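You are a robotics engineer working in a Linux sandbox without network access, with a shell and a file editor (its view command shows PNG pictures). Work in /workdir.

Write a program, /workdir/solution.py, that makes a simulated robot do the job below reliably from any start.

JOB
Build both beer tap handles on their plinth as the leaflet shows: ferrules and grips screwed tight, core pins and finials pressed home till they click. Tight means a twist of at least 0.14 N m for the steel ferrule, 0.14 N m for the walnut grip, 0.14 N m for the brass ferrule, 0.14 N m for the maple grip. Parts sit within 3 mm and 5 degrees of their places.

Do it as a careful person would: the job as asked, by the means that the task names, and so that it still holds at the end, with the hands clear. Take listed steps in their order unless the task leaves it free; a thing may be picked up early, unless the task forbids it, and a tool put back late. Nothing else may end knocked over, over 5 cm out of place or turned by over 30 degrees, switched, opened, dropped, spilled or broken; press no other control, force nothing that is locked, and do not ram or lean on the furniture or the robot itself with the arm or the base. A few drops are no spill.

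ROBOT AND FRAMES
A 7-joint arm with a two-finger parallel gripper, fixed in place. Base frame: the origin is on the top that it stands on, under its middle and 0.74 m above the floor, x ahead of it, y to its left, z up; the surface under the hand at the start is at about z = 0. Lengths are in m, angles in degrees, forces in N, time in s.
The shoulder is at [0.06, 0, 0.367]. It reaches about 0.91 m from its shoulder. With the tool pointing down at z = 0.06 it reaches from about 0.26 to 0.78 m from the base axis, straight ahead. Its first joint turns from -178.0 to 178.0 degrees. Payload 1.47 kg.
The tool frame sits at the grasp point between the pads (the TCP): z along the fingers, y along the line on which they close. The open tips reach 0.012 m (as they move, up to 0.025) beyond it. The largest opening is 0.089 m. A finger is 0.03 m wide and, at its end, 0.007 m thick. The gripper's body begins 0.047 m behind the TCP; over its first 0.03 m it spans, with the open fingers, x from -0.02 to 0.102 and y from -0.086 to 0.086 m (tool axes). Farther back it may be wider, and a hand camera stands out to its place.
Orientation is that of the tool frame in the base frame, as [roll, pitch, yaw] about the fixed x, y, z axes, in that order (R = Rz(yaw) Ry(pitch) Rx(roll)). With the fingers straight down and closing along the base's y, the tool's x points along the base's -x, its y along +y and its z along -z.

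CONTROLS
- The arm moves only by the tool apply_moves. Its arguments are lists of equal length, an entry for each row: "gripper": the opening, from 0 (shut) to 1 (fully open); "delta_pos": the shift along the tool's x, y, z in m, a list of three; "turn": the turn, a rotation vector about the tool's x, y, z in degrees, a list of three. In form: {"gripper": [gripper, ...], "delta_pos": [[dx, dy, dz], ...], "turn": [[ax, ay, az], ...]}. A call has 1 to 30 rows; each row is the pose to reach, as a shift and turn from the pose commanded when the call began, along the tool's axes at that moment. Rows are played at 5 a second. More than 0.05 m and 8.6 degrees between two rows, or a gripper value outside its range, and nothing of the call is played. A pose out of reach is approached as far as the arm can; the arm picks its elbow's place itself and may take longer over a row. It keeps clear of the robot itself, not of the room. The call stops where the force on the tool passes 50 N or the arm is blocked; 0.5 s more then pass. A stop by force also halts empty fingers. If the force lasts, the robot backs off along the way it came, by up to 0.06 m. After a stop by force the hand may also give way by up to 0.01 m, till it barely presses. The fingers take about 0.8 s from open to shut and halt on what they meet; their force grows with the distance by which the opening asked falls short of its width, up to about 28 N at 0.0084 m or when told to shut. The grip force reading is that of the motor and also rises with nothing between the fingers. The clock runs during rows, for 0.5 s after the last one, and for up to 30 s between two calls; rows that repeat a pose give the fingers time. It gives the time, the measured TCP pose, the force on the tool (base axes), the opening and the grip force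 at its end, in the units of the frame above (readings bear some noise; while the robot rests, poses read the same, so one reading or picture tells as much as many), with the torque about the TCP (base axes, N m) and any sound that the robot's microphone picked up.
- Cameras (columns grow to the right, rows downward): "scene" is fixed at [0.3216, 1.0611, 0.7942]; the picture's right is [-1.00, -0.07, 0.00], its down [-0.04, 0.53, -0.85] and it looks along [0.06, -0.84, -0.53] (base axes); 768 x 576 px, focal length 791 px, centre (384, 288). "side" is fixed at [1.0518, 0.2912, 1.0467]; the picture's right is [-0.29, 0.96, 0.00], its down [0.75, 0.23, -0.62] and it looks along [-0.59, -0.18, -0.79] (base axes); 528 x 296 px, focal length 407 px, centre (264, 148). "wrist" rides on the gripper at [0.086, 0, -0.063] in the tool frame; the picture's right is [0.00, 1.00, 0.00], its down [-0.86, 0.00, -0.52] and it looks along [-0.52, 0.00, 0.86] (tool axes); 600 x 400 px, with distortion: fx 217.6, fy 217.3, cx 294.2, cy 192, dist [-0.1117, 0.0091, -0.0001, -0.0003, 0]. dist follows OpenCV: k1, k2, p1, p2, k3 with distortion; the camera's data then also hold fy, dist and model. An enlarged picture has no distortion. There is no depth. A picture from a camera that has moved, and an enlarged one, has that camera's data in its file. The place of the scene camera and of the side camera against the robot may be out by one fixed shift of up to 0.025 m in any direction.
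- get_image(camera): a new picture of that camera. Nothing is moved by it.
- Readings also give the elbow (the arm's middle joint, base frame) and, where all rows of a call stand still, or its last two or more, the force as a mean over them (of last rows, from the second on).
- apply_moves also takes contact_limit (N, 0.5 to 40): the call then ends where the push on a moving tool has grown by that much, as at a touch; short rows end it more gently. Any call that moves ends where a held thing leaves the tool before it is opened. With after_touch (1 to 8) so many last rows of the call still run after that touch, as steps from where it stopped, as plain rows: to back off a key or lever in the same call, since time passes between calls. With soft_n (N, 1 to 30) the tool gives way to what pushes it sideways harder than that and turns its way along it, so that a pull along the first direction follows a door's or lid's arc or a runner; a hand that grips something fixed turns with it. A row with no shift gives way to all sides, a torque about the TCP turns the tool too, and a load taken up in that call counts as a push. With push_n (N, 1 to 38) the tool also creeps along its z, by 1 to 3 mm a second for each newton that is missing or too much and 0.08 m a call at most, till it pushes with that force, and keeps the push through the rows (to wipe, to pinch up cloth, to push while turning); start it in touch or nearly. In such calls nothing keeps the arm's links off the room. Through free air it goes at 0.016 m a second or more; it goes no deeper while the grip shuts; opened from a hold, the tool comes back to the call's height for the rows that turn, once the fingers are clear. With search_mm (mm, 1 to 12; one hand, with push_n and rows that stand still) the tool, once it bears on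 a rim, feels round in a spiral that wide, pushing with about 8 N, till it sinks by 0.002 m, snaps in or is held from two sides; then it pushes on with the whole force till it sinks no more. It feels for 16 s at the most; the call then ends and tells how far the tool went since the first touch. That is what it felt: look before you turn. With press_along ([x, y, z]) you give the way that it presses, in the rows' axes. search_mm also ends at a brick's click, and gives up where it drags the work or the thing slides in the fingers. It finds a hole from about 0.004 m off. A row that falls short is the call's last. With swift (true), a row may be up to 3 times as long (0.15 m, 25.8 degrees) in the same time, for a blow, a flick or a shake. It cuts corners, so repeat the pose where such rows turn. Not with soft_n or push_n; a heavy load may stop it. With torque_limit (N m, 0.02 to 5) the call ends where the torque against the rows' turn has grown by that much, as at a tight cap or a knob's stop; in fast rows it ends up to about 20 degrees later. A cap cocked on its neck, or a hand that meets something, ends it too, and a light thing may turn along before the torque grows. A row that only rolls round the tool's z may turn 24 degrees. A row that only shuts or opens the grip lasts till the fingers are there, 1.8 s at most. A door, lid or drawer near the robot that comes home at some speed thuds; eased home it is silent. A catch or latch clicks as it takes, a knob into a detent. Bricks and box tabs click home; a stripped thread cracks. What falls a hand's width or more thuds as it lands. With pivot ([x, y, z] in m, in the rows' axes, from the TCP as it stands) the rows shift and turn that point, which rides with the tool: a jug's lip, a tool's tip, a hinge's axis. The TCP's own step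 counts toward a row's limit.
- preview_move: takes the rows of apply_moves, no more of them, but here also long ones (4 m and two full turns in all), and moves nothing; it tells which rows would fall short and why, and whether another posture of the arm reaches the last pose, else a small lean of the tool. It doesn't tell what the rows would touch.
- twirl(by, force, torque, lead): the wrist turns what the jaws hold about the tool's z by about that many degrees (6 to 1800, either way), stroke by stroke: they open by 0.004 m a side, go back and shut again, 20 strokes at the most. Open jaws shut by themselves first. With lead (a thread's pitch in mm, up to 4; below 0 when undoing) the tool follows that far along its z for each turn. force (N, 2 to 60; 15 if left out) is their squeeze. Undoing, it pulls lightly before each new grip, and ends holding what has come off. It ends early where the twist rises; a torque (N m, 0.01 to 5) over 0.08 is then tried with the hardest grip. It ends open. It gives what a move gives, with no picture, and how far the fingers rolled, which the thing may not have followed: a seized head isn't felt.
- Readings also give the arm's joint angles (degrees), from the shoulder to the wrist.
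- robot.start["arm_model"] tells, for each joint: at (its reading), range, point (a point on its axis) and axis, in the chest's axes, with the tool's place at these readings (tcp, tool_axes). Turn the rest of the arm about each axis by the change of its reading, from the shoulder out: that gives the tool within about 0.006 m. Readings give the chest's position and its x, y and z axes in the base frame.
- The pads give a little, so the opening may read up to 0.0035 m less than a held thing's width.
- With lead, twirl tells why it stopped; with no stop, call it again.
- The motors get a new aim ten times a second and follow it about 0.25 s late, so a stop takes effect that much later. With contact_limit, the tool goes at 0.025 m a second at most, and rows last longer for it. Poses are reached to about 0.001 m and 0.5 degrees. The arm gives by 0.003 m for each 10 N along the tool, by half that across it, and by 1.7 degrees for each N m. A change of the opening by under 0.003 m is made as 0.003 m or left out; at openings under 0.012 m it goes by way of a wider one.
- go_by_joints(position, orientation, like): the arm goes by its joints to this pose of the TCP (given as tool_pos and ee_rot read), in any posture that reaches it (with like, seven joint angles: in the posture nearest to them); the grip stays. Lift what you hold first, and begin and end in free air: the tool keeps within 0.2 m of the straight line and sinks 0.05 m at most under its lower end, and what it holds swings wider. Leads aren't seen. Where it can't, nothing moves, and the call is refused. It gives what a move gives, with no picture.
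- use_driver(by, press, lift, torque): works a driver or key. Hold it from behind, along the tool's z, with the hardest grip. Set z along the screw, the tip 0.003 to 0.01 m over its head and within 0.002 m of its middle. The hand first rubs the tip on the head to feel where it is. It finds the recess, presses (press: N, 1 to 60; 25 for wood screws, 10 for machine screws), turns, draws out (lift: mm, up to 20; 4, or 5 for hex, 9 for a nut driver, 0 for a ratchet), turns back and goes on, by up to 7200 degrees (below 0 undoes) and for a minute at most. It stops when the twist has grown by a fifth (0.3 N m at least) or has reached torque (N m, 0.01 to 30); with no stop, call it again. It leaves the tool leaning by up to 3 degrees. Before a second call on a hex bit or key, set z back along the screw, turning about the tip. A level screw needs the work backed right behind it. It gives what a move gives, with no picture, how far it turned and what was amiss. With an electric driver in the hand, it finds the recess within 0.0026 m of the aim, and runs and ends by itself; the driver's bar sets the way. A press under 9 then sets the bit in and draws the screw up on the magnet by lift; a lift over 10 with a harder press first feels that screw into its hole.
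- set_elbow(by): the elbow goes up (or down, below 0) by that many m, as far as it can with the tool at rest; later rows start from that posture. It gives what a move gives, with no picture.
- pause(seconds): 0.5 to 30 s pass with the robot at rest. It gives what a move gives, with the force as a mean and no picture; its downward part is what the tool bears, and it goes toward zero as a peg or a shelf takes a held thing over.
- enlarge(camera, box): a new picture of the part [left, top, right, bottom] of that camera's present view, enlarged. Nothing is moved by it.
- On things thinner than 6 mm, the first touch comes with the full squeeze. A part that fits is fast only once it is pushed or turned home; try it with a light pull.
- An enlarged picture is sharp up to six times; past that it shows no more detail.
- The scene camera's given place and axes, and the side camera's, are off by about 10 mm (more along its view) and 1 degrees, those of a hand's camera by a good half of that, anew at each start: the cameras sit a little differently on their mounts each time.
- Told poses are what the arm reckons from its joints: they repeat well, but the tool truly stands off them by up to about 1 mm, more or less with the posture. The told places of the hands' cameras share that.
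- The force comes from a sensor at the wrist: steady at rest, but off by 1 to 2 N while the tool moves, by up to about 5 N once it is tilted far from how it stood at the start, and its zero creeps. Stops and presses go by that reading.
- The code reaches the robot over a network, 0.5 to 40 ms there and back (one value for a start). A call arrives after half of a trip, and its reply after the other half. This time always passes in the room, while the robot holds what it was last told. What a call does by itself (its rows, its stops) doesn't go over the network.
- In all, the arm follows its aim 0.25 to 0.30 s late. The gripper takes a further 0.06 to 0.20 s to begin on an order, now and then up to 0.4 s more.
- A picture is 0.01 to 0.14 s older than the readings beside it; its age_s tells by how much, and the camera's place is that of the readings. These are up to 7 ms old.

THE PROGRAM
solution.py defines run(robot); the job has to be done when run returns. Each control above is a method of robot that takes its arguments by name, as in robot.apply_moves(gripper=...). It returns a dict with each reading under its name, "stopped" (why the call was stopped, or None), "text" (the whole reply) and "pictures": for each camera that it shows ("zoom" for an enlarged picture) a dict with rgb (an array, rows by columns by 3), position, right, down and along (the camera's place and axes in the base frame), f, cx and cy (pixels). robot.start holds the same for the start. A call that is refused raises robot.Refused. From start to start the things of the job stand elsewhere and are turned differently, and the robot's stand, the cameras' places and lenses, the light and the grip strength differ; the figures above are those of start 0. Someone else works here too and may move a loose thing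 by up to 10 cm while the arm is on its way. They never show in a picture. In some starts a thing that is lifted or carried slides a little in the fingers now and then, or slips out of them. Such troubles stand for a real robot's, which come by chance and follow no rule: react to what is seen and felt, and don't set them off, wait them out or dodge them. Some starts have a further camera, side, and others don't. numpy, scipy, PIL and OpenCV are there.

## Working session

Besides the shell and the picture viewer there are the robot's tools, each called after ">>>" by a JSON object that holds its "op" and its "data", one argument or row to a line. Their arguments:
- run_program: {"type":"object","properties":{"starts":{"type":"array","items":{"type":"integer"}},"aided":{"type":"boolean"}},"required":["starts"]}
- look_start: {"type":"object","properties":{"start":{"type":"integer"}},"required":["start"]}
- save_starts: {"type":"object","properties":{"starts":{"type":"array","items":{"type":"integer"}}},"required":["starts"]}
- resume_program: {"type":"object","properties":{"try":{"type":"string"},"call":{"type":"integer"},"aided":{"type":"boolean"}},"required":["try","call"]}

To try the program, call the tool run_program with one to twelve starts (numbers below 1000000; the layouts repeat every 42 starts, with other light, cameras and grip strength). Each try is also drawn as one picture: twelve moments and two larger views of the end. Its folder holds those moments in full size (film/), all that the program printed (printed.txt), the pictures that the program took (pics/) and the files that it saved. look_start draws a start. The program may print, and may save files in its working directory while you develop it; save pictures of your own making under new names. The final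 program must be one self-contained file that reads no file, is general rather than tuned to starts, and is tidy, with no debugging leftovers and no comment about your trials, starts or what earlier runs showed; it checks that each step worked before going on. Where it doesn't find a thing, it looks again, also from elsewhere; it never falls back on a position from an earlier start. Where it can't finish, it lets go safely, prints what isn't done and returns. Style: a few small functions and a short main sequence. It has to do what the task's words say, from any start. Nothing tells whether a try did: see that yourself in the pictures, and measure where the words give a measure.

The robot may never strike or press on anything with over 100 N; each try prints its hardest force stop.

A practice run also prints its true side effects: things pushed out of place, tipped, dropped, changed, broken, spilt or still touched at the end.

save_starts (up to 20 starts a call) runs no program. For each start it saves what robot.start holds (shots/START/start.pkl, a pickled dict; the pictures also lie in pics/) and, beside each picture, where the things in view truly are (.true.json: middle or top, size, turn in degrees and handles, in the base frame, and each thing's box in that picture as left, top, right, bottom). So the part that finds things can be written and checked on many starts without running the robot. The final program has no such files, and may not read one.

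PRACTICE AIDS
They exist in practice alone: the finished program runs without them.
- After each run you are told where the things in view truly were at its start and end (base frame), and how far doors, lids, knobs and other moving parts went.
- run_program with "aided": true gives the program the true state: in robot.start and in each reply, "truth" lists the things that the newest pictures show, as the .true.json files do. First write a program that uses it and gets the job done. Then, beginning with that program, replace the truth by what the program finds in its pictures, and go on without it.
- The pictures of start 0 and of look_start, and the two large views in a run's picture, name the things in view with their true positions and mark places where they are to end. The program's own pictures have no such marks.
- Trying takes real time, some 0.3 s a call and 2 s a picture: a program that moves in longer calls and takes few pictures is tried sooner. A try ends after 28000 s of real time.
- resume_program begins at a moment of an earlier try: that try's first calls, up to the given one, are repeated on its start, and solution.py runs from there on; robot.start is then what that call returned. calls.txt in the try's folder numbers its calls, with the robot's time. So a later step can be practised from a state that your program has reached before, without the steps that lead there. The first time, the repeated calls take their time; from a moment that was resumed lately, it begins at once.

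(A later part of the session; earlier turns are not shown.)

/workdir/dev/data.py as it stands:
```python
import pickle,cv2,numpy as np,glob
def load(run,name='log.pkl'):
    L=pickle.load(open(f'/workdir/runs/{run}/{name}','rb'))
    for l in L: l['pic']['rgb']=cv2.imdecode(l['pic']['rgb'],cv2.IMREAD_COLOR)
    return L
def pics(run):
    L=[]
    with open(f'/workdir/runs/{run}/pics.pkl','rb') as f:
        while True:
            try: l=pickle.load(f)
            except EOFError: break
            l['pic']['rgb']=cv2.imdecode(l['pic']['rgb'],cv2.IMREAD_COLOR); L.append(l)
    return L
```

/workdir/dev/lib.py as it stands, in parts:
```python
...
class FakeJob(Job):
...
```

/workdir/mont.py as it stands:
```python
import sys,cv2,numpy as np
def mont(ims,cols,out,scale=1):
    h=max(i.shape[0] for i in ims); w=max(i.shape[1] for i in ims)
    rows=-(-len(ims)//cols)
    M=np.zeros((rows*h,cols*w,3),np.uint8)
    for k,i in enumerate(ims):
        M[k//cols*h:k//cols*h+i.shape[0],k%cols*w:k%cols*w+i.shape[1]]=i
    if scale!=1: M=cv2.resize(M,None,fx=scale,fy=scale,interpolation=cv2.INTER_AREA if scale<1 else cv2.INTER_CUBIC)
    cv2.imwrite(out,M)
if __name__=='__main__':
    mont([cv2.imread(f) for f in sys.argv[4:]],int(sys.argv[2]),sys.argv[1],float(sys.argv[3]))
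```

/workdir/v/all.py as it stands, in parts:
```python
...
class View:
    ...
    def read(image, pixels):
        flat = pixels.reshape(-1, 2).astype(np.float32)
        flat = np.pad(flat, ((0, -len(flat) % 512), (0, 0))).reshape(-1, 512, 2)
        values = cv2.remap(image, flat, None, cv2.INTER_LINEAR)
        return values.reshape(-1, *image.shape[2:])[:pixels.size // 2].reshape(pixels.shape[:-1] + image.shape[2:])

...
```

```bash
cd /workdir && cat src/h_find.py src/i_parts.py src/j_stock.py
```

```text
# ---------------------------------------------------------------- finding the plinth, racks and leaflet

def best_poses(shape, views, rotations, places, blur, count=1, apart=0.05):
    """The best matches of a search that lie apart from each other, as (rotation, place)."""
    scores = search(shape, views, rotations, places, blur)
    best, found = scores.max(0), []
    for _ in range(count):
        j = best.argmax()
        rotation = rotations[scores[:, j].argmax()]
        found.append((rotation, places[j] + shape.rest(rotation) * Z))
        best[norm(places - places[j], axis=1) < apart] = -1
    return found


def fixture(name, shape, views, rotations, places, count=1):
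    """The best fit of a thing that stands flat on the bench."""
    things = [Thing(name, shape, place, rotation, ON_BENCH)
              for rotation, place in best_poses(shape, views, rotations, places, 6 * MM, count)]
    for thing in things:
        fit([thing], views, [10, 10, 7, 7, 5, 5, 3, 3])
    return max(things, key=lambda thing: thing.score)


def plinth_and_mount(rough, views, depth):
    """Fit both, supposing at first that the camera sits this much farther along its view than it is told."""
    plinth = Thing("plinth", PLINTH, rough.place, rough.rotation, ON_BENCH)
    views[0].mount[:] = [0, 0, 0, 0, 0, depth]
    fit([plinth], views, [4, 4, 3, 3, 2, 2, 1.5, 1.5], calibrate=True, astray=0.024)
    return plinth, views[0].mount.copy()


def find_plinth(job):
    """Find the plinth from high up, then measure it, and the hand camera's mount with it, from close by."""
    arm, scene = job.arm, job.arm.robot.start["pictures"]["scene"]
    aim = polar(scene["position"] - np.array(scene["along"]) * scene["position"][2] / scene["along"][2])[0]
    arm.opening = OPEN
    arm.move(*raised(arm.pose, 0.4))
    for bearing in aim + np.array([0, 15, -15]):
        go_to(job, [(from_polar(bearing, 0.37, 0.50), down(bearing, 9))])
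        middle = from_polar(bearing, 0.34, 0)
        overview = [arm.picture(middle + side * level(bearing + 90), 0.3) for side in (-0.15, 0.15)]
        places = middle + grid(span(0.24, 0.007), span(0.33, 0.007), [0]) @ turn(Z, bearing).T
        plinth = fixture("plinth", PLINTH, overview, turn(Z, np.arange(0, 180, 5)), places, 5)
        views = look(job, plinth.place, 0.12, 3, 0.42)
        plinth, arm.mount[:] = max((plinth_and_mount(plinth, views, depth) for depth in span(0.02, 0.01)),
                                   key=lambda pair: pair[0].score)
        if plinth.score > 0.4:
            if (plinth.place - SHOULDER) @ plinth.rotation[:, 1] < 0:
                plinth.rotation = plinth.rotation @ turn(Z, 180)
            job.things["plinth"] = plinth
            return overview, views
        arm.mount[:] = 0
    raise Trouble("the plinth was not found")


def find_fixtures(job, views):
    plinth = job.things["plinth"]
    places = grid(span(0.11, 0.008), span(0.11, 0.008), [0])
    turns = turn(Z, span(40, 4)) @ plinth.rotation
    for name, side in (("steel rack", -1), ("brass rack", 1)):
        job.things[name] = fixture(name, RACK, views, turns, plinth.at(places + [side * 0.24, 0, 0]), 3)
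    leaflet = fixture("leaflet", LEAFLET, views, turns @ turn(X, -30), plinth.at(places + [0, 0.18, 0.005]), 3)
    job.things["leaflet"] = leaflet
    job.things["leaflet foot"] = Thing("leaflet foot", LEAFLET_FOOT, leaflet.place * [1, 1, 0], leaflet.rotation @ turn(X, 30))


def calibrate(job, views):
    """Close pictures of the plinth with the wrist rolled far to each side fix the camera's mount."""
    plinth = job.things["plinth"]
    bearing, radius = polar(plinth.place)
    for roll in (-110, 0, 110):
        poses = [(from_polar(bearing, max(radius, 0.24), height), down(bearing + roll)) for height in (0.17, 0.22, 0.3, 0.36)]
        enter(job, [Route(0, [pose]) for pose in poses if job.room().gap(*pose, job.boxes()) > 0.029])
        views = views + [job.arm.picture(plinth.place + 0.02 * Z, 0.11)]
    fit([plinth], views, [4, 4, 3, 3, 2, 2] + [1.5] * 6 + [1] * 4, calibrate=True, astray=0.012)


def tell_studs(job, views):
    """The brass stud is the one whose disc has less blue in it."""
    studs = job.things["plinth"].at(np.outer([-1, 1], X) * STUD_OFFSET)
    disc = 0.011 * level(np.arange(0, 360, 20)) + 0.024 * Z
    blue = [np.median([view.read(view.tones, view.project(stud + disc))[:, 2] for view in views]) for stud in studs]
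    job.studs = dict(zip(("brass", "steel"), studs[np.argsort(blue)]))


def survey_views(job, spread, lean):
    """Pictures of the whole work area, each piece of it from three sides; a wider survey takes in the bench's open end."""
    views, pieces = [], [(-0.28, -0.17), (-0.28, 0.1), (0, 0.07), (0.28, 0.1), (0.28, -0.17), (0, -0.17)]
    for u, v in pieces + [(-0.5, -0.17), (-0.5, 0.1)] * (spread > 1):
        bearing, radius = polar(job.things["plinth"].at(spread * np.array([u, v, 0])))
        with contextlib.suppress(Trouble):
            views += look(job, from_polar(bearing, np.clip(radius, 0.17, 0.8), 0.015), 0.2 * spread, 3, 0.45, lean)
    return views


# ---------------------------------------------------------------- finding the parts

TUMBLING, STANDING = np.eye(6), np.eye(6)[3:]


def axes_round(tilts, step):
    """Rotations whose z has one of these tilts, about step degrees apart."""
    return np.array([frame_along(turn(Z, bearing) @ turn(Y, tilt) @ Z) for tilt in tilts
                     for bearing in np.linspace(0, 360, max(1, round(360 / step * np.sin(np.radians(tilt)))), False)])


def top_heights(job, points):
    """How high the bench, a rack or the plinth is at each point."""
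    heights = np.zeros(len(points))
    for name, top in (("steel rack", 0.0135), ("brass rack", 0.0135), ("plinth", 0.022)):
        heights[job.things[name].covers(points * [1, 1, 0] + 0.01 * Z)] = top
    return heights


def resting_places(job, point, reach, step):
    """Places within reach of a point, at all heights at which a part may rest or lean there."""
    flat = grid(span(reach, step), span(reach, step), [0]) + point * [1, 1, 0]
    tops = top_heights(job, point + grid(span(reach + 0.025, 0.01), span(reach + 0.025, 0.01), [0]))
    return np.concatenate([flat + z * Z for z in np.linspace(tops.min(), tops.max(), round(np.ptp(tops) / 0.007) + 1)])


def measured(name, views, place, rotation, freedom):
    """The part fitted near this pose; a search in fine steps gets the fit off gleams and shadows."""
    thing = Thing(name, PARTS[name].shape, place, rotation, freedom)
    fit([thing], views, [3, 3, 2, 2])
    places = thing.place - thing.shape.rest(thing.rotation) * Z + grid(*[span(0.004, 0.001)] * 2, span(0.003, 0.0015))
    thing.place = best_poses(thing.shape, views, [thing.rotation], places, 0.7 * MM)[0][1]
    fit([thing], views, [2, 2, 1.5, 1.5, 1, 1])
    return thing


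def laid_flat(job, pin, views):
    """A pin that looks nearly level is taken to lie flat."""
    place = np.r_[pin.place[:2], top_heights(job, pin.place[None]) + PIN.radius]
    flat = Thing(pin.name, PIN, place, turn(Z, heading(pin.axis)) @ turn(Y, 90), ON_BENCH)
    fit([flat], views, [2, 2, 1.5, 1.5, 1, 1])
    return flat if abs(place[2] - pin.place[2]) < 0.006 else pin


def pose_from(job, name, views, point, reach, fineness=1):
    """The likeliest pose of a part that rests within reach of the point, in any attitude; upright if in doubt."""
    shape, step = PARTS[name].shape, 0.002 / fineness
    tilts = np.arange(0, 91 if shape.two_faced else 181, 22.5 / fineness)
    rotations, places = axes_round(tilts, min(15, 0.7 / shape.length) / fineness), resting_places(job, point, reach, step)
    scores = search(shape, views, rotations, places, 0.65 * step, 50 * fineness)
    poses = [(places[j] + shape.rest(rotation) * Z, rotation) for j, rotation in zip(scores.argmax(1), rotations)]
    upright, best, things = measured(name, views, *poses[0], STANDING), scores.max(1), []
    while len(things) < 6 and best.max() > 0.7 * scores.max():
        i = best.argmax()
        best[angle(rotations[:, :, 2], rotations[i, :, 2]) < 21] = -1
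        things.append(measured(name, views, *poses[i], TUMBLING))
    other = max(things + [upright], key=lambda thing: thing.evidence)
    if shape is PIN and abs(other.axis[2]) < 0.09:
        return laid_flat(job, other, views)
    return other if other.evidence > upright.evidence + 8 + 0.1 * abs(upright.evidence) else upright


def colour_misfit(name, tones):
    """How unlike the part these tones (lightness against the surroundings, and colour) are; 1 is about normal."""
    colour = np.array(PARTS[name].colour)
    return np.sum(((tones - colour) / np.r_[0.35, 0.06 + 0.12 * norm(colour[1:]) * np.ones(2)]) ** 2, axis=-1)


def tones_round(view, point, radius):
    return view.read(view.tones, view.project(point) + level(np.arange(0, 360, 20))[:, :2] * radius / view.pixel_size(point))


def end_contrast(view, pin):
    """How much the tones change across the less distinct end of the pin."""
    tones = np.array([tones_round(view, pin.at(along * Z), 0.003) for along in (-0.057, -0.042, 0.042, 0.057)])
    return norm(tones[1::2] - tones[::2], axis=2).mean(1).min()


def merit(job, thing, views):
    """How well both outline and colour fit.

    A standing pin has its foot hidden and mirrors the wood in all but its top. Any straight edge is like a lying pin,
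    except that it has no ends.
    """
    spot, allowance, tones = thing.place, 0, []
    if thing.shape is PIN and angle(thing.axis, Z) < 10:
        spot, allowance = spot + 0.047 * Z, 0.15
    elif thing.shape is PIN:
        allowance = min(np.median([end_contrast(view, thing) for view in views]), 0.25) - 0.18
    for view in views:
        inner, outer = (np.median(tones_round(view, spot, radius), axis=0)
                        for radius in (min(0.008, thing.shape.radius / 2 + 0.001), 0.03))
        tones.append(inner - job.grey - [outer[0], 0, 0])
    return thing.score + allowance - 0.03 * colour_misfit(thing.name, np.median(tones, axis=0))


def open_ground(job, points):
    """Which points are on the bench and not taken up by the studs, the leaflet, the robot or a known part."""
    flat = points * [1, 1, 0]
    x, y, _ = ((flat - job.things["plinth"].place) @ job.things["plinth"].rotation).T
    free = (np.hypot(abs(x) - STUD_OFFSET, y) > 0.022) & (norm(flat, axis=1) > 0.11)
    free &= ~job.things["leaflet foot"].covers(flat + MM * Z)
    for thing in (job.things[name] for name in PARTS if name in job.things):
        ends = thing.at(np.outer([-1, 1], Z) * max(thing.shape.length / 2 - 0.012, 0))
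        free &= segment_distance(flat, *ends * [1, 1, 0]) > thing.shape.radius + 0.006
    return free


def median_of_seen(values):
    """The median over the first axis, of those values that are not nan."""
    middle = np.maximum(np.isfinite(values).sum(0, keepdims=True) - 1, 0) // 2
    return np.nan_to_num(np.take_along_axis(np.sort(values, axis=0), middle, axis=0)[0])


class Survey:
    """Maps of the bench: its tones, and how surely something small stands at each point.

    A thing has edges that run all ways, and unlike a shadow it hides a different piece of the top from each view.
    Places with more detail than at the first survey count more, since something has come to lie there.
    """

    def __init__(self, job, views):
        steps = span(0.7, 0.004) - 0.18, span(0.36, 0.004) - 0.05
        self.job, self.views, self.sheet = job, views, [len(row) for row in steps]
        self.points = job.things["plinth"].at(grid(*steps, [0]))
        self.points[:, 2] = top_heights(job, self.points)
        seen = np.array([self.sample(view) for view in views])
        looks, count = median_of_seen(seen), np.isfinite(seen[..., 4]).sum(0)
        parallax = np.nansum(abs(seen[..., 4] - looks[:, 4]), axis=0) / (count + 0.5)
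        self.tones, self.blob = looks[:, :3], looks[:, 3] * np.minimum(self.smooth(parallax) / 0.04, 1) ** 2
        detail = self.smooth(np.nansum(abs(seen[..., 4]), axis=0) / (count + 0.5))
        job.first_detail = detail if job.first_detail is None else job.first_detail
        self.blob *= 1 + np.clip((detail - 1.3 * job.first_detail) / 0.015, 0, 3)

    def smooth(self, values):
        return ndimage.gaussian_filter(values.reshape(self.sheet), 1.5).ravel()

    def sample(self, view):
        """For each point: three tones and the curved edges just above it, and the fine detail right at it."""
        size = view.eye[2] / view.f
        fine, middling, coarse = (functools.partial(cv2.GaussianBlur, ksize=(0, 0), sigmaX=width / size)
                                  for width in (0.002, 0.008, 0.025))
        clear = view.crests * norm(view.crests, axis=2, keepdims=True)
        curved = (middling(norm(clear, axis=2)) - norm(middling(clear), axis=2)) * np.float32(MM / size)
        tones, light = fine(view.tones), view.tones[..., 0]
        detail = view.read(tones[..., 0] - middling(light), view.project(self.points))
        tones[..., 0] -= coarse(light)
        pixels = view.project(self.points + 0.016 * Z)
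        values = np.column_stack([view.read(np.dstack([tones, curved]), pixels), detail])
        return np.where(view.shows(pixels, 8)[:, None], values, np.float32("nan"))

    def spots(self, name, count=10):
        """Places where the part may be, the likeliest first."""
        shape, found = PARTS[name].shape, []
        tilts = (0,) if shape is BALL else (0, 90) if shape in (GRIP, PIN) else (0, 45, 90)
        values = self.blob * open_ground(self.job, self.points)
        values *= self.smooth(np.exp(-colour_misfit(name, self.tones - self.job.grey) / 4))
        highest = values.max()
        while len(found) < count and values.max() > 0.1 * highest:
            peak, height = self.points[values.argmax()], values.max() / highest
            values[norm(self.points - peak, axis=1) < 0.025] = 0
            views = [view for view in self.views if view.shows(view.project(peak), 20)]
            views = sorted(views, key=lambda view: angle(view.eye - peak, Z))[:5]
            places = resting_places(self.job, peak, max(0.009, shape.length / 2 - 0.006), 0.003)
            scores = search(shape, views, axes_round(tilts, min(30, 1 / shape.length)), places, 2 * MM, 40).max(0)
            found.append((scores.max() + 0.1 * np.log(height), places[scores.argmax()] + 0.015 * Z))
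        return [spot for _, spot in sorted(found, key=lambda pair: -pair[0])]


SEARCH_ORDER = ("steel pin", "brass pin", "red collar", "blue collar", "hop cone", "barrel", "walnut grip", "brass finial",
                "brass ferrule", "maple grip", "black collar", "white collar", "steel finial", "steel ferrule")
SURE, LIKELY = 0.4, 0.27


def inspect(job, name, spot):
    """Look closely at a spot; returns the part, or the missing one of like colour, that fits best there."""
    views = look(job, spot, 0.04 + PARTS[name].shape.length / 2, 3)
    names = [other for other in PARTS if other not in job.things and colour_misfit(other, PARTS[name].colour) < 6]
    things = [pose_from(job, other, views, spot, 0.016) for other in names]
    for thing in things:
        taken = any(job.things[other].covers(thing.place) for other in PARTS if other in job.things)
        taken |= job.things["leaflet foot"].covers(thing.place * [1, 1, 0] + MM * Z)
        thing.merit = 0 if taken else merit(job, thing, views)
    return max(things, key=lambda thing: thing.merit)


def turned_ball(job, ball):
    """Which way the ball's foot points shows only from low down."""
    return pose_from(job, ball.name, look(job, ball.place, 0.03, 5, 0.25, 38), ball.place, 0.004, 2)


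def find_among(job, name, spots, enough):
    """Inspect spots till the part is surely found; failing that, settle for the best fit if it is good enough."""
    doubtful = []
    for spot in spots:
        with contextlib.suppress(Trouble):
            thing = inspect(job, name, spot)
            if thing.merit > SURE:
                job.things[thing.name] = thing
            elif thing.name == name and thing.merit > enough:
                doubtful.append(thing)
        if name in job.things:
            return
    if doubtful:
        job.things[name] = max(doubtful, key=lambda thing: thing.merit)


def take_stock(job, spread, lean):
    """Survey the bench, and find every part whose place is not known."""
    views = survey_views(job, spread, lean)
    find_fixtures(job, views)
    survey = Survey(job, views)
    job.grey = np.median(survey.tones[survey.blob > 0], axis=0) * [0, 1, 1]
    for name in SEARCH_ORDER:
        if name not in job.things and PARTS[name].shape is PIN:
            racks = sorted(("steel", "brass"), key=lambda handle: handle != PARTS[name].handle)
            find_among(job, name, [job.things[rack + " rack"].at(PIN_HOLDER) for rack in racks], LIKELY)
        if name not in job.things:
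            find_among(job, name, survey.spots(name)[:6], LIKELY)


def find(job, name):
    """Make sure that the part's place is known: look where it was left, then all over, then from elsewhere."""
    if name not in job.things and name in job.left_at:
        find_among(job, name, [job.left_at.pop(name)], LIKELY + 0.05)
    for spread, lean in ((1, 20), (1.3, 30)):
        if name not in job.things:
            take_stock(job, spread, lean)
    if name not in job.things:
        raise Trouble("it was not found")
    return job.things[name]
```

```bash
cd /workdir && cat src/k_grasp.py src/l_build.py
```

```text
# ---------------------------------------------------------------- taking a part and setting it down

SPARE, HOVER, LIFT = 0.016, 0.045, 0.03
Hold = collections.namedtuple("Hold", "held opening width fits")


def pitch_of(held):
    """The tilt of the hand at which the held thing is upright."""
    return np.degrees(np.arctan2(held.axis[0], -held.axis[2]))


def setting_down(held, width):
    """Cost, tilt of the hand and height of the TCP with which to let go of a part: upright if possible, else lying."""
    shape, tilts = held.shape, np.arange(-25, 66, 2.5)
    rotations, boxes = down(0, tilts), hand_boxes(width + SPARE, width)
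    leans = angle(rotations @ held.axis, Z)
    leans = np.minimum(leans, 180 - leans) if shape.two_faced else leans
    touching = shape.rest(rotations @ held.rotation) - rotations[:, 2] @ held.place
    lowest = 0.002 - np.min(rotations[:, 2] @ box_corners(boxes).T - np.repeat(boxes[:, 6], 8), axis=1)
    toppled = 4 + abs(leans - (100 if shape is BALL else 90)) / 15
    costs = np.where(leans < shape.lean, (leans / (shape.lean + 1)) ** 2, toppled) + (tilts / 100) ** 2
    costs += np.maximum(lowest - touching, 0) / 0.003
    best = costs.argmin()
    return costs[best], tilts[best], max(touching[best], lowest[best])


@functools.cache
def holds(name, upright):
    """For each attitude of the part in the hand, the ways to hold it so, with their costs."""
    shape, found = PARTS[name].shape, []
    grips = [(down(0, pitch).T, 2 * shape.radius, shape.waist, pitch) for pitch in np.arange(-180, 180, 7.5)]
    grips.append((down(0, 90).T, 2 * shape.radius, 0, 90) if shape is PIN else (turn(X, 90), shape.length, 0, 90))
    for attitude, width, waist, pitch in grips:
        fits = -15 <= pitch < 90 if shape is PIN else upright and -15 <= pitch <= 30
        ways = []
        for aside, deep in grid(span(0.008, 0.004), [0.013, 0.009, 0.006, 0.003, 0, -0.002]):
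            place = np.array([aside, 0, tip_reach(width) - deep]) - waist * attitude[:, 2]
            held = Thing(name, shape, place, attitude)
            if -0.033 < held.at(shape.point)[:, 2].min() < tip_reach(width) - 0.0045:
                cost = abs(pitch) / 30 if fits else 1 + setting_down(held, width)[0]
                cost += 50 * abs(aside) + 0.008 / (deep + 0.003) - 0.3
                ways += [(cost + 30 * (SPARE - spare), Hold(held, width + spare, width, fits)) for spare in (SPARE, 0.008)]
        found.append((attitude, ways))
    return found


def awkwardness(place, rotation):
    lean, roll = lean_and_roll(place, rotation)
    return (norm(lean) / 90) ** 2 + 0.7 * (roll / 180) ** 2 + 3 * rotation[2, 1] ** 2


def grasp_frames(thing):
    """Frames of the part to plan in: with either end up if both will do, and as if upright if it only leans."""
    tilt = angle(thing.axis, Z)
    frame = turn(Z, heading(thing.axis)) @ turn(Y, tilt)
    for frame in [frame, frame @ turn(X, 180)][:1 + (thing.shape.two_faced and thing.shape is not PIN)]:
        tilt = angle(frame[:, 2], Z)
        yield frame, tilt < 8, 0
        if 8 <= tilt < 35:
            yield np.eye(3), False, 2


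def grasps(job, thing):
    """Routes to grip the part and lift it, the best first."""
    room, routes = job.room(thing.name), []
    for (frame, upright, doubt), spin in itertools.product(grasp_frames(thing), turn(Z, np.arange(0, 360, 12))):
        for attitude, ways in holds(thing.name, upright):
            rotation = frame @ spin @ attitude.T
            if rotation[2, 2] < -0.42 and rotation[2, 0] > -0.6 and abs(rotation[2, 1]) < 0.65:
                extra, path = doubt + awkwardness(thing.place, rotation), (-HOVER * rotation[:, 2], 0, LIFT * Z)
                for cost, hold in ways:
                    place = thing.place - rotation @ hold.held.place
                    routes.append(Route(cost + extra, [(place + shift, rotation) for shift in path], hold))
    return by_cost(routes, lambda route: crowding(room, route.poses, hand_boxes(*route.choice[1:3]), 0.007))


def still_there(job, thing):
    """Whether a picture from where the hand is shows the part as it was measured."""
    seen = Thing(thing.name, thing.shape, thing.place, thing.rotation, STANDING[:2])
    fit([seen], [job.arm.picture(thing.place, 0.02 + thing.shape.length / 2)], [3, 3, 2, 2, 1.5, 1.5, 1])
    return seen.score > 0.25 and norm(seen.place - thing.place) < 0.003


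def close_on(job, pose, hold):
    """Feel down to the pose, shut the fingers and check that they have the part."""
    arm, start = job.arm, job.arm.pose
    arm.grip(hold.opening)
    arm.move(*pose, step=0.003, contact_limit=4)
    if norm(arm.place - pose[0]) < 0.004:
        arm.grip(0)
    if arm.opening > 0 or not -0.005 < arm.width - hold.width < 0.003:
        arm.grip(hold.opening)
        arm.move(*start, step=0.02)
        raise Trouble("the fingers did not get it")
    job.held = copy.copy(hold.held)
    job.held.place = job.held.place + (pose[0] - arm.place) @ arm.rotation * [1, 0, 1]


def drags(job, thing):
    """Routes for shut fingertips to come down on the part and draw it toward open ground, the best first."""
    room, shape, routes = job.room(thing.name), thing.shape, []
    around = room.points[room.points[:, 2] > thing.place[2] - shape.rest(thing.rotation) + 0.004]
    ends = thing.at(np.outer([-1, 1], Z) * max(shape.length / 2 - shape.radius, 0))
    top = thing.place + shape.rest(-thing.rotation) * Z
    for way in level(np.arange(0, 360, 20)):
        clear = [min(segment_distance(around, *ends + far * way).min(), room.wall_gap(ends + far * way))
                 for far in (0.007, 0.015, 0.03, 0.045)]
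        cost = -200 * min(clear) - 50 * np.mean(clear) + 10 * abs(polar(top + 0.045 * way)[1] - 0.45)
        for roll, tilt, side in grid(span(150, 30), (-20, 0, 20, 40), (-20, 0, 20)):
            rotation = down(polar(top)[0] + roll, tilt) @ turn(X, side)
            poses = [(top - tip_reach(0) * rotation[:, 2] + shift, rotation) for shift in (0.03 * Z, 0, 0.045 * way)]
            routes.append(Route(cost + 3 * awkwardness(top, rotation), poses))
    return by_cost(routes, lambda route: crowding(room, route.poses, hand_boxes(0, 0), 0.005))


def drag(job, thing):
    """Draw a part out from where the fingers cannot get round it."""
    arm = job.arm
    arm.grip(0)
    _, (above, (start, rotation), (end, _)), _ = enter(job, drags(job, thing))
    job.left_at[thing.name] = job.things.pop(thing.name).place + 0.7 * (end - start)
    arm.move(start - 0.004 * Z, step=0.002, contact_limit=3)
    arm.move(arm.place + end - start, step=0.003, push_n=5, press_along=(-Z @ rotation).tolist())
    arm.move(arm.place + 0.04 * Z, step=0.01)


def take(job, name):
    """Pick the part up; returns whether it is held so that it can be fitted."""
    arm, doubted = job.arm, []
    for _ in range(4):
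        thing = find(job, name)
        if thing.shape is BALL:
            thing = job.things[name] = turned_ball(job, thing)
        if thing.shape is PIN and (job.foot_at - thing.place) @ thing.axis > 0:
            thing.rotation = thing.rotation @ turn(X, 180)
        arm.opening = 2 * thing.shape.radius + SPARE
        try:
            _, (hover, grasp, lifted), hold = enter(job, grasps(job, thing))
        except Trouble:
            drag(job, thing)
            continue
        job.left_at[name] = job.things.pop(name).place
        if still_there(job, thing) or any(norm(thing.place - place) < 0.003 for place in doubted):
            close_on(job, grasp, hold)
            arm.follow(line(arm.pose, lifted, 0.01) + line(lifted, (hover[0] + LIFT * Z, hover[1]), 0.025))
            return hold.fits
        doubted.append(thing.place)
    raise Trouble("it could not be picked up")


def let_go(job):
    """Open the fingers and lift them clear; note where the part and its foot are to be expected if it is loose."""
    arm, held = job.arm, job.held
    if held is not None:
        job.left_at[held.name] = np.minimum(arm.place + arm.rotation @ held.place, [9, 9, 0.025])
        job.foot_at = (arm.came_from + arm.rotation @ held.at(-held.shape.length / 2 * Z)) * [1, 1, 0]
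    job.held = None
    arm.grip(min(arm.width + SPARE, OPEN))
    arm.move(arm.place + 0.06 * Z, step=0.02)


def free_spots(job, room):
    """Places on the bare bench with their costs: best in easy reach, far from things and walls."""
    spots = job.things["plinth"].at(grid(span(0.45, 0.03), np.arange(-0.27, 0.22, 0.03), [0]))
    radii = norm((spots - SHOULDER)[:, :2], axis=1)
    clear = cKDTree(room.points[:, :2]).query(spots[:, :2])[0]
    walls = np.array([room.wall_gap(spot[None]) for spot in spots])
    costs = 3 * abs(radii - 0.45) - 10 * np.minimum(clear, 0.13) - 10 * np.minimum(walls, 0.28)
    costs += 2.5 * norm(spots - job.arm.place, axis=1) + job.chance.uniform(0, 0.3, len(spots))
    good = (radii > 0.3) & (radii < 0.62) & (clear > 0.055)
    return zip(spots[good], costs[good])


def set_down(job):
    """Put the held part on a free spot, upright if the grip allows."""
    arm, room, held, routes = job.arm, job.room(), job.held, []
    _, tilt, height = setting_down(held, arm.width)
    boxes = hand_boxes(arm.width + SPARE, arm.width)
    for (spot, cost), roll in itertools.product(free_spots(job, room), span(120, 30)):
        rotation = down(polar(spot)[0] + roll, tilt)
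        place = spot - rotation @ held.place * [1, 1, 0] + height * Z
        cost += ((abs(roll) - abs(tilt)) / 120) ** 2 - (rotation @ held.axis) @ level(polar(spot)[0])
        routes.append(Route(cost, [(place + 0.035 * Z, rotation), (place, rotation)]))
    route = enter(job, by_cost(routes, lambda route: crowding(room, route.poses, boxes, 0.02)))
    arm.move(route.poses[1][0] - MM * Z, step=0.002, contact_limit=3)
    let_go(job)


# ---------------------------------------------------------------- fitting a part to its handle

TWIST = 0.22


def on_axis(job, part, foot):
    """Where the part's middle is when its foot is at this height on the handle."""
    return job.studs[part.handle] + (foot + part.shape.length / 2) * Z


def below(job, part):
    return [PARTS[name] for name in job.mounted if PARTS[name].handle == part.handle]


def handle_top(job, part):
    return max([STUD_TOP] + [other.home + other.shape.length for other in below(job, part)])


def holding_at(job, part, held, foot, yaw):
    """The tool pose that has the held part upright on the handle's axis, its foot at this height."""
    rotation = down(yaw, pitch_of(held))
    return on_axis(job, part, foot) - rotation @ held.place, rotation


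def foot_of(arm, held):
    return (arm.place + arm.rotation @ held.place)[2] - held.shape.length / 2


def enter_handle(job, part, held, feet):
    """Go to the first of these heights over the handle, turned so that there is room at all of them; returns the yaw."""
    room = job.room(part.name, "plinth", *(other.name for other in below(job, part)))
    boxes, bearing = hand_boxes(2 * part.shape.radius + SPARE, 2 * part.shape.radius), polar(job.studs[part.handle])[0]
    routes = [Route((roll / 150) ** 2, [holding_at(job, part, held, foot, bearing + roll) for foot in feet], bearing + roll)
              for roll in span(165, 15)]
    return enter(job, by_cost(routes, lambda route: crowding(room, route.poses, boxes, 0.02))).choice


def goes_on(job, part, yaw):
    """Lower the part onto the handle's top, feeling round for the fit; returns whether it went on."""
    arm, top = job.arm, handle_top(job, part)
    arm.move(*holding_at(job, part, job.held, top - 0.007, yaw), step=0.0015, contact_limit=3)
    if foot_of(arm, job.held) > top - 0.004:
        arm.follow([arm.pose] * 2, push_n=4, search_mm=5, press_along=(-Z @ arm.rotation).tolist())
    return foot_of(arm, job.held) < top - 0.003


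def touch_off(job, part, yaw):
    """Feel how far the part has slid in the fingers, by setting it on the handle's top a little to the side."""
    arm, held, top = job.arm, job.held, handle_top(job, part)
    above, rotation = holding_at(job, part, held, foot_of(arm, held) + 0.018, yaw)
    aside = above + 0.008 * rotation[:, 1]
    arm.follow(line(arm.pose, (above, rotation), 0.005) + [(aside, rotation)] * 2)
    arm.move(aside - 0.024 * Z, step=0.0013, contact_limit=3)
    held.place = held.place + (top - foot_of(arm, held)) * Z @ rotation
    arm.follow([(arm.place + 0.008 * Z, rotation)] * 2 + [holding_at(job, part, held, top + 0.008, yaw)])


def seat(job, part):
    """Thread the held part onto the stud or pin, or into the bore, and lower it as far as it slides."""
    arm, top = job.arm, handle_top(job, part)
    rests = part.home + part.travel
    lowest = max(rests, top - 0.042 - job.held.place[2] - part.shape.length / 2)
    yaw = enter_handle(job, part, job.held, [top + 0.021, lowest])
    if not goes_on(job, part, yaw):
        touch_off(job, part, yaw)
        if not goes_on(job, part, yaw):
            raise Trouble("it does not go on")
    job.things[part.name] = Thing(part.name, part.shape, on_axis(job, part, rests), np.eye(3))
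    arm.move(*holding_at(job, part, job.held, foot_of(arm, job.held), yaw))
    arm.move(*holding_at(job, part, job.held, lowest, yaw), step=0.002 if lowest > top - 0.02 else 0.004, contact_limit=4)


def regrip(job, part, foot):
    """Grip the part that is on the handle, with the fingers round the handle's axis."""
    shape = part.shape
    width, deep = 2 * shape.radius, min(0.013, shape.waist + shape.length / 2 - 0.004)
    held = Thing(part.name, shape, (tip_reach(width) - deep + shape.waist) * Z, down(0).T)
    job.arm.opening = width + SPARE
    yaw = enter_handle(job, part, held, [max(foot + HOVER, handle_top(job, part) + 0.01), foot])
    close_on(job, holding_at(job, part, held, foot, yaw), Hold(held, width + SPARE, width, True))


def screw(job, part):
    """Turn the gripped part till the twist is well over what counts as tight."""
    arm = job.arm
    job.held = None
    for _ in range(4):
        stopped = arm.call("twirl", by=1800, force=15, torque=TWIST, lead=1.5)["stopped"]
        arm.opening = arm.width
        if stopped:
            break
    if "twist" not in str(stopped):
        raise Trouble("it does not come tight")


def push_down(job, part, held):
    """Push the part down in small steps, each put back on the handle's axis, till it clicks; then ease off."""
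    arm, push = job.arm, 0
    yaw, idle = heading(arm.rotation[:, 1]) + 90, arm.state["force"][2]

    def step(rise):
        return arm.move(*holding_at(job, part, held, foot_of(arm, held) + rise, yaw))["force"][2] - idle

    for _ in range(20):
        if not arm.clicks and push < 30 and foot_of(arm, held) > part.home - 0.004:
            push = step(-1.2 * MM)
    for _ in range(8):
        if push > 1.5:
            push = step(min(0.3 * push, 2) * MM)
    step(0)


def press(job, part):
    """Push the part home as it is gripped; if it slides in the fingers, push on its top with them shut."""
    arm = job.arm
    push_down(job, part, job.held)
    if not arm.clicks:
        let_go(job)
        arm.grip(0)
        under = Thing(part.name, part.shape, (tip_reach(0) + part.shape.length / 2) * Z, down(0).T)
        yaw = enter_handle(job, part, under, [part.home + part.travel + 0.02, part.home])
        arm.move(*holding_at(job, part, under, part.home, yaw), step=0.002, contact_limit=3)
        push_down(job, part, under)
    if not arm.clicks:
        raise Trouble("it did not click")


def seen_on_handle(job, part):
    """The part as pictures show it on the handle, or None."""
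    home, shape = on_axis(job, part, part.home), part.shape
    views = look(job, home, 0.03 + shape.length / 2, 3, home[2] + 0.25, 35)
    rises = np.arange(-0.002, handle_top(job, part) - part.home + 0.003, 0.0015)
    places = home - shape.length / 2 * Z + grid(span(0.0045, 0.0015), span(0.0045, 0.0015), rises)
    thing = measured(part.name, views, best_poses(shape, views, [np.eye(3)], places, MM)[0][1], np.eye(3), STANDING)
    thing.merit = merit(job, thing, views)
    return thing if thing.merit > 0.35 else None


def fetch(job, part):
    """End with the part in the hand, its foot pointing away from it; a lying part is stood up first."""
    for _ in range(6):
        if take(job, part.name):
            return
        set_down(job)
    raise Trouble("it does not stand up")


def fasten(job, part):
    if part.fixing == "screw":
        screw(job, part)
    elif part.fixing == "press":
        press(job, part)
    job.fastened.add(part.name)


def free_hand(job, part):
    """After trouble: set down a part that is still carried, and let go of one that is on the handle."""
    if job.held is not None and job.arm.width > 0.003 and not job.arm.slipped and part.name not in job.things:
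        with contextlib.suppress(Trouble):
            return set_down(job)
        with contextlib.suppress(Trouble):
            job.arm.move(job.arm.place * [1, 1, 0], step=0.004, contact_limit=3)
    let_go(job)


def put_on(job, part):
    """Bring the part from the bench onto its handle; it ends gripped so that it can be fastened."""
    job.fastened.discard(part.name)
    fetch(job, part)
    job.arm.clicks = 0
    seat(job, part)
    if part.fixing == "screw" or part.fixing and abs(pitch_of(job.held)) > 31:
        let_go(job)
        regrip(job, part, part.home + part.travel)


def mount(job, part):
    """Put the part on its handle, and go on till pictures show it in its place."""
    seen = None
    for tolerance in [0.003] + [0.004] * 7:
        try:
            if seen:
                regrip(job, part, seen.place[2] - part.shape.length / 2)
            else:
                put_on(job, part)
            fasten(job, part)
            let_go(job)
        except Trouble as trouble:
            print(f"{part.name}: {trouble}; trying again")
            free_hand(job, part)
        seen = seen_on_handle(job, part)
        if seen:
            job.things[part.name] = seen
            if part.name in job.fastened and norm(seen.place - on_axis(job, part, part.home)) < tolerance:
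                return job.mounted.append(part.name)
        elif part.name in job.things and norm((job.things[part.name].place - job.studs[part.handle])[:2]) < 0.01:
            del job.things[part.name]
    raise Trouble(f"the {part.name} could not be fitted")


def grasp_cost(job, thing):
    return next(grasps(job, thing), Route(np.inf, None)).cost


def make_room(job):
    """Move those parts into the open that the growing handles would shut in before their turn comes."""
    built = {}
    for name, part in PARTS.items():
        thing, later = job.things.get(name), copy.copy(job)
        later.things = job.things | built
        built[name] = Thing(name, part.shape, on_axis(job, part, part.home), np.eye(3))
        if thing and name not in job.mounted and (cost := grasp_cost(later, thing)) > 3 and cost > grasp_cost(job, thing) + 2:
            try:
                take(job, name)
                set_down(job)
                find(job, name)
            except Trouble:
                free_hand(job, part)


def run(robot):
    job = Job(robot)
    try:
        overview, views = find_plinth(job)
        find_fixtures(job, overview + views)
        calibrate(job, views)
        tell_studs(job, views)
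        take_stock(job, 1, 20)
        for part in PARTS.values():
            if part.name == "walnut grip":
                make_room(job)
            mount(job, part)
        print("Both tap handles are built.")
    except (Trouble, robot.Refused) as trouble:
        print(f"Stopped: {trouble}. Not done:", ", ".join(name for name in PARTS if name not in job.mounted))
    with contextlib.suppress(Trouble):
        job.arm.move(*raised(job.arm.pose, 0.35))
```

```bash
cd /workdir && cat dev/trace.py dev/mk.py dev/ev.py dev/lib.py dev/ed.py
```

```text
# ---- dev only: log calls and pictures
import pickle, time, os, sys, traceback
_LOG=open('log.txt','w'); _EV=open('events.txt','w'); _TRUTH={}; _N=[0]; _T0=time.process_time(); _JOB=[None]; _CLK=[0]
_TN={'steel pin':'steel core pin','brass pin':'brass core pin','barrel':'wooden barrel','hop cone':'wooden hop cone'}
np.set_printoptions(precision=4,suppress=True,linewidth=200)
def say(*a): print(*a,file=_LOG,flush=True)
def ev(*a): say('##',*a); print(_N[0],*a,file=_EV,flush=True)
def _stack():
    f,o=sys._getframe(2),[]
    while f:
        if f.f_code.co_name in _NAMES: o.append(f.f_code.co_name)
        f=f.f_back
    return o
_NAMES={'find_plinth','calibrate','survey_views','inspect','still_there','look_in_hand','seen_on_handle','close_on','take','set_down','seat','screw','press','let_go','regrip','look','turned_ball','final_check','drag','tighten','centre'}
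class Spy:
    def __init__(s,r): s.r=r; s.start=r.start; s.Refused=r.Refused; s.note(r.start); s.last=r.start
    def note(s,r):
        for t in r.get('truth') or []: _TRUTH[t['name']]=t
    def __getattr__(s,c):
        def f(**k):
            _N[0]+=1; st=_stack(); tag='/'.join(x for x in st[::-1] if x!='look' or c!='enlarge')
            try: r=getattr(s.r,c)(**k)
            except s.Refused as e: (say if c=='go_by_joints' else ev)(tag,c,'REFUSED',str(e)[:150]); raise
            s.note(r)
            extra=[l for l in r['text'].split('\n') if l.split(':')[0] not in("joints allow a turn about the tool's z of",'stops so far','mean force','clock','tool_pos','ee_rot','force','ft_torque','grip_width','grasp_force','joint angles','elbow','chest position','chest axes') and not l.startswith('truth')]
            extra=' ; '.join(extra).replace('the force on the tool changed by as much as was asked','contact').split('; the commanded')[0][:300]
            if c=='enlarge':
                j=_JOB[0]; pic=r['pictures']['zoom']
                rec=dict(tag=tag,n=_N[0],pic=dict(pic,rgb=cv2.imencode('.png',pic['rgb'])[1]),state={a:b for a,b in s.last.items() if a in('tool_pos','ee_rot','grip_width')},truth=r.get('truth'),mount=j.arm.mount.copy(),things={n:(t.place,t.rotation) for n,t in j.things.items()},held=j.held and (j.held.name,j.held.place,j.held.rotation),mounted=list(j.mounted),grey=j.grey,studs=j.studs)
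                with open('pics.pkl','ab') as fh: pickle.dump(rec,fh)
                say(_N[0],'enlarge',tag)
            elif c=='preview_move':
                if r.get('would fall short'): say(_N[0],tag,'PREVIEW',r['would fall short'][:200])
            else:
                s.last=r; _CLK[0]=r['clock']
                say(_N[0],tag,c.replace('apply_moves','mv%d'%len(k.get('gripper',[]))),{a:b for a,b in k.items() if a not in('gripper','delta_pos','turn','press_along','position','like','orientation')} or '','t',r['clock'],r['tool_pos'],r['ee_rot'],'F',r['force'],'Tz',r['ft_torque'][2],'q',np.round(r['joint angles']).astype(int).tolist(),'w',r['grip_width'],'|',extra)
                if 'passed its limit' in extra or 'blocked' in extra or 'thud' in extra or 'crack' in extra or 'left' in extra or 'leant' in extra or 'search_mm' in k or ('short' in extra and 'look' not in st): ev('  !',tag,c,'search' if 'search_mm' in k else '',extra[:170])
            return r
        return f
def _err(t):
    u=_TRUTH.get(_TN.get(t.name,t.name))
    return f"{t.name} at {np.round(t.place*1000,1)} tilt {angle(t.axis,Z):.0f} sc {t.score:.2f} m {getattr(t,'merit',0):.2f}"+(f" err {np.round((t.place-u['centre'])*1000,1)} tt {u['tilt']}" if u else '')
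def _wrap(name,show):
    g=globals()
    if name not in g: return
    f=g[name]
    def w(*a,**k):
        try: r=f(*a,**k)
        except Trouble as e: ev('TROUBLE in',name,e); raise
        s=show(r,*a,**k)
        if s: ev(s)
        return r
    g[name]=w
def _route(r,job,*a):
    if isinstance(r.choice,Hold):
        h=r.choice; p,R=r.poses[1]
        return f'grasp {h.held.name} cost {r.cost:.1f} fits {int(h.fits)} pitch {pitch_of(h.held):.0f} w {h.width*1000:.0f}+{(h.opening-h.width)*1000:.0f} tilt {np.degrees(np.arcsin(R[2,0])):.0f} side {np.degrees(np.arcsin(R[2,1])):.0f} roll {lean_and_roll(p,R)[1]:.0f} in hand {np.round(h.held.place*1000)}'
_wrap('inspect',lambda r,job,n,spot:f'inspect {n}: '+_err(r))
_wrap('enter',_route)
_wrap('still_there',lambda r,job,t:None if r else 'NOT still there '+t.name)
_wrap('close_on',lambda r,job,p,h:None)
_wrap('take_stock',lambda r,job,*a:f'stock taken t={_CLK[0]} missing {[n for n in PARTS if n not in job.things]}')
_wrap('tell_studs',lambda r,job,v:f'studs {job.studs} mount {job.arm.mount}')
_wrap('set_down',lambda r,job:f'set down {job.left_at and list(job.left_at.values())[-1]} tool {job.arm.state["ee_rot"]}')
_wrap('seat',lambda r,job,p:f'seated {p.name} foot {foot_of(job.arm,job.held)*1000:.1f}')
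_wrap('turned_ball',lambda r,job,b:f'ball axis {np.round(r.axis,2)} heading {heading(r.axis):.0f} '+_err(r)+f" yaw {_TRUTH.get(r.name,{}).get('yaw')}")
_wrap('screw',lambda r,job,p:f'screwed z {job.arm.place[2]*1000:.1f}')
_wrap('push_down',lambda r,job,p,h:f'pushed foot {foot_of(job.arm,h)*1000:.1f} clicks {job.arm.clicks}'+('' if job.arm.clicks else ' NOT'))
_wrap('press',lambda *a:None)
_wrap('drag',lambda r,job,t:f'DRAGGED NOT graspable {_err(t)} to {job.left_at[t.name]}')
_wrap('seen_on_handle',lambda r,job,p:'NOT seen on handle' if r is None else f'on handle off {np.round((r.place-on_axis(job,p,p.home))*1000,1)} '+_err(r))
_wrap('mount',lambda r,job,p:f'DONE {p.name} t={_CLK[0]}')
_Job=Job
def Job(robot): _JOB[0]=_Job(robot); return _JOB[0]
_run=run
def run(robot):
    _mode=_MODES.get(str(robot.start['tool_pos']))
    if _mode: ev('MODE',_mode); exec('_'+_mode)
    try: _run(Spy(robot))
    except Exception: ev('CRASH',traceback.format_exc()); print('CRASH')
    import resource; ev('END mem',resource.getrusage(0).ru_maxrss//1000,'cpu',round(time.process_time()-_T0),'t',_CLK[0])

_MODES={}#MODES
def _ball():
    def m(job,part):
        if part.name!='steel finial': return
        rng=np.random.default_rng(1)
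        for k in range(14):
            try:
                fits=take(job,part.name)
                sd=setting_down
                if fits:
                    t=rng.choice([35,50,65,65]); globals()['setting_down']=lambda h,w:(0,t,0.019); ev('tilting',t)
                try: set_down(job)
                finally: globals()['setting_down']=sd
            except Trouble as e: free_hand(job,part)
    globals()['mount']=m
def _drop(*names):
    eh=enter_handle; left=list(names)
    def e(job,part,held,feet):
        if job.held is not None and part.name in left:
            left.remove(part.name); a=job.arm; rng=np.random.default_rng(len(left)+_N[0])
            go_to(job,[raised((a.place+rng.uniform(.1,.7)*(job.studs[part.handle]-a.place)*[1,1,0],a.rotation),.17 if part.shape is not PIN else .23)])
            ev('DROPPING',part.name,a.place); a.grip(a.width+.01); a.grip(0); raise Trouble('dropped on purpose')
        return eh(job,part,held,feet)
    globals()['enter_handle']=e
def _top():
    pd=push_down
    def p(job,part,held):
        if job.held is None: pd(job,part,held)
    globals()['push_down']=p
def _drags():
    def m(job,part):
        a=job.arm
        if part.name=='steel ferrule':
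            for tgt in ([20,28,0,149,-72,-49,3],[-20,20,0,130,10,60,-20]):
                q=np.array([-2,-9,-46,154,132,-40,124.]); a.move(*raised(a.pose,.3))
                for w in (np.array([-70,-20,0,150,0,50,0.]),q): ev('MODE swing in',a.swing(tool_pose(w),w),a.joints)
                w=np.array(tgt,float); w[1]-=25; ev('MODE swing out',tool_pose(w)[0],a.swing(tool_pose(w),w),a.joints)
        if 'pin' in part.name: return
        try:
            t=find(job,part.name); drag(job,t); u=find(job,part.name); ev('DRAG result',part.name,np.round((u.place-t.place)*1000),'tilt',round(angle(u.axis,Z)),'axis',np.round(t.axis,2))
        except Trouble as e: ev('TROUBLE',e)
    globals()['mount']=m
import sys,glob,pickle,ast
modes={str(pickle.load(open(f'/workdir/shots/{a.split("=")[0]}/start.pkl','rb'))['tool_pos']):a.split('=',1)[1] for a in sys.argv[1:]}
s=''.join(open(f).read() for f in sorted(glob.glob('/workdir/src/[a-z]_*.py')))+open('/workdir/dev/trace.py').read().replace('{}#MODES',repr(modes))
ast.parse(s); open('/workdir/solution.py','w').write(s); print(len(s.split('\n')),modes)
import sys,glob,re
"anomalies of a batch"
for f in sorted(glob.glob(f'/workdir/runs/{sys.argv[1]}_start*/events.txt'),key=lambda f:int(re.search(r'start(\d+)',f)[1])):
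    if sys.argv[2:] and re.search(r'start(\d+)',f)[1] not in sys.argv[2:]: continue
    L=open(f).read().split('\n'); print('==',f.split('/')[-2],'done',sum(' DONE ' in l for l in L),'grasps',sum(' grasp ' in l for l in L),'searches',sum(' search ' in l for l in L),L[-2][:60]); k=0
    for l in L:
        l=re.sub(r'; hardest press[^;]*','',re.sub(r' +',' ',l))
        m=re.search(r'on handle off \[(.*?)\].* m (\S+)',l)
        odd=m and (max(abs(float(x)) for x in m[1].split())>1.6 or float(m[2])<.5)
        m=re.search(r'inspect.* tilt (\d+) .* m (\S+) err \[(.*?)\] tt (\d+)',l)
        odd=odd or m and float(m[2])>.4 and (max(abs(float(x)) for x in m[3].split())>3.5 or min(abs(int(m[1])-int(m[4])),abs(180-int(m[1])-int(m[4])))>12) and 'finial:' not in l
        if odd or re.search(r'TROUBLE|NOT|CRASH|Error|MODE|DROP|! (?!seat apply_moves search)|missing \[.+\]|REFUSED|File ',l):
            k+=1
            if k<=int(__import__('os').environ.get('N',14)): print('  ',l[:175])
    if k>14: print('   ...',k)
import sys,glob,os; sys.path[:0]=['/workdir','/workdir/dev']
exec(compile(''.join(open(f).read() for f in sorted(glob.glob('/workdir/src/[a-z]_*.py'))),'/workdir/v/all.py','exec'))
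open('/workdir/v/all.py','w').write(''.join(open(f).read() for f in sorted(glob.glob('/workdir/src/[a-z]_*.py'))))
from data import load,pics
from mont import mont
import pickle,time
np.set_printoptions(precision=4,suppress=True,linewidth=200)
def mkviews(L,mount,tags):
    V=[]
    for l in L:
        if l['tag'] in tags and 'dist' not in l['pic']:
            v=View(l['pic'],mount); v.rgb=l['pic']['rgb']; v.l=l; V.append(v)
    return V
def draw(v,things,slip=np.zeros(2),s=2,crop=None,txt=''):
    im=cv2.resize(v.rgb[...,::-1],None,fx=s,fy=s,interpolation=cv2.INTER_CUBIC)
    for t in things:
        p,n,sil=v.outline(t.shape,t.rotation,t.place)
        for (x,y),q in zip((v.project(p)+slip*v.f+.5)*s-.5,sil):
            if abs(x)<1e4 and abs(y)<1e4: cv2.circle(im,(int(x*8),int(y*8)),8 if s>1.2 else 4,(0,255,0) if q else (255,0,255),-1,cv2.LINE_AA,3)
    if crop:
        c=(v.project(things[0].place)+.5)*s; h=crop/v.pixel_size(things[0].place)*s
        im=cv2.warpAffine(im,np.array([[200/h,0,200-c[0]*200/h],[0,200/h,200-c[1]*200/h]]),(400,400))
    cv2.putText(im,txt,(4,16),0,.55,(0,255,255),1,cv2.LINE_AA)
    return im
RUNS=['013_start5','015_start15','015_start27']+[f'016_start{i}' for i in (0,1,6,7,13,21,28,29)]
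def state(run): return pickle.load(open(f'/workdir/runs/{run}/state.pkl','rb'))
SH={'steel ferrule':FERRULE,'brass ferrule':FERRULE,'walnut grip':GRIP,'maple grip':GRIP,'steel core pin':PIN,'brass core pin':PIN,'red collar':WIDE_COLLAR,'black collar':WIDE_COLLAR,'white collar':SLIM_COLLAR,'blue collar':SLIM_COLLAR,'wooden barrel':BARREL,'wooden hop cone':HOP_CONE,'steel finial':BALL,'brass finial':ACORN}

TN={'steel pin':'steel core pin','brass pin':'brass core pin','barrel':'wooden barrel','hop cone':'wooden hop cone'}
tn=lambda n:TN.get(n,n)
class FakeJob(Job):
    def __init__(s,things):
        s.held=None; s.grey=np.zeros(3); s.built=[]
        sh={'stand':STAND,'plinth':PLINTH,'steel rack':RACK,'brass rack':RACK,'leaflet':LEAFLET,'leaflet foot':LEAFLET_FOOT}
        s.things={n:Thing(n,sh[n] if n in sh else PARTS[n].shape,*v) for n,v in things.items()}
def sub(f,a,b):
    f='/workdir/src/'+f+'.py'; s=open(f).read(); assert s.count(a)==1,(f,a,s.count(a)); open(f,'w').write(s.replace(a,b))
def fn(f,name,new):
    "replace a top-level function"
    import re
    f='/workdir/src/'+f+'.py'; s=open(f).read()
    m=re.search(r'^(@[^\n]*\n)?def '+name+r'\(.*?(?=\n\n\n\S|\n\Z)',s,re.S|re.M); assert m,(f,name)
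    open(f,'w').write(s[:m.start()]+new.strip('\n')+s[m.end():] if new.strip() else s[:m.start()]+s[m.end()+3:])
```

```bash
cd /workdir && cat v/q7.py; python3 - <<'E'
import sys; sys.path.insert(0,'dev')
exec(open('dev/lib.py').read())
L=pics('022_start9')
l=L[-1]
j=FakeJob(l['things'])
p=np.array([0.419,-0.262,0.023])
for n in ('leaflet foot','plinth','steel rack','brass rack'):
    t=j.things[n]; print(n,(p-t.place)@t.rotation)
E
```

```text
import sys,re; sys.path.insert(0,'/workdir/dev')
from lib import *
R=pickle.load(open('v/pins.pkl','rb')); C={}
for run,n,name,true,P,Rm,sc,me in R:
    if run not in C: C={run:pics(run)}
    A=[x for x in C[run] if x['n']<=n and 'inspect' in x['tag']][-3:]
    V=mkviews(A,A[0]['mount'].copy(),[A[0]['tag']]); t=Thing(name,PIN,P,Rm); t.score=sc; job=FakeJob(A[0]['things']); job.grey=A[0]['grey']; t=laid_flat(job,t,V) if abs(t.axis[2])<.09 else t; sc=t.score; me=merit(job,t,V); F=[]; T=[]
    for v in V:
        side=unit(np.cross(t.axis,v.eye-P))
        def patch(u,w): return v.read(v.tones,v.project(P+np.array(u)[:,None,None]*t.axis+np.array(w)[None,:,None]*side))
        w=span(.0035,.00175); u=span(.04,.005)
        mid=patch(u,w); l,r=(patch(u,k*.0085+w/2).mean(1,keepdims=True) for k in (-1,1))
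        c=np.median(np.minimum(norm(mid-l,axis=2).mean(1),norm(mid-r,axis=2).mean(1)))
        e=min(norm(patch(k*np.array([.041,.044]),w).mean(0)-patch(k*np.array([.055,.058]),w).mean(0),axis=1).mean() for k in (-1,1))
        s=np.median(norm(mid-np.median(mid,axis=0),axis=2).mean(1))
        F.append((c,e,s)); T.append(np.median(mid.reshape(-1,3),axis=0)-A[0]['grey']-[np.median(patch(u,[-.02,.02])[...,0]),0,0])
    c,e,s=np.median(F,axis=0)
    print(run,n,name[:5],'TRUE ' if true else '     ',f'tilt {angle(t.axis,Z):3.0f} sc {sc:.2f} m {me:5.2f} side {c:.2f} end {e:.2f} var {s:.2f} mis {colour_misfit(name,np.median(T,axis=0)):.1f}',t.place if true else '')
leaflet foot [0.1302 0.0011 0.023 ]
plinth [0.118  0.1755 0.023 ]
steel rack [0.3432 0.1806 0.023 ]
brass rack [-0.1232  0.1547  0.023 ]
```

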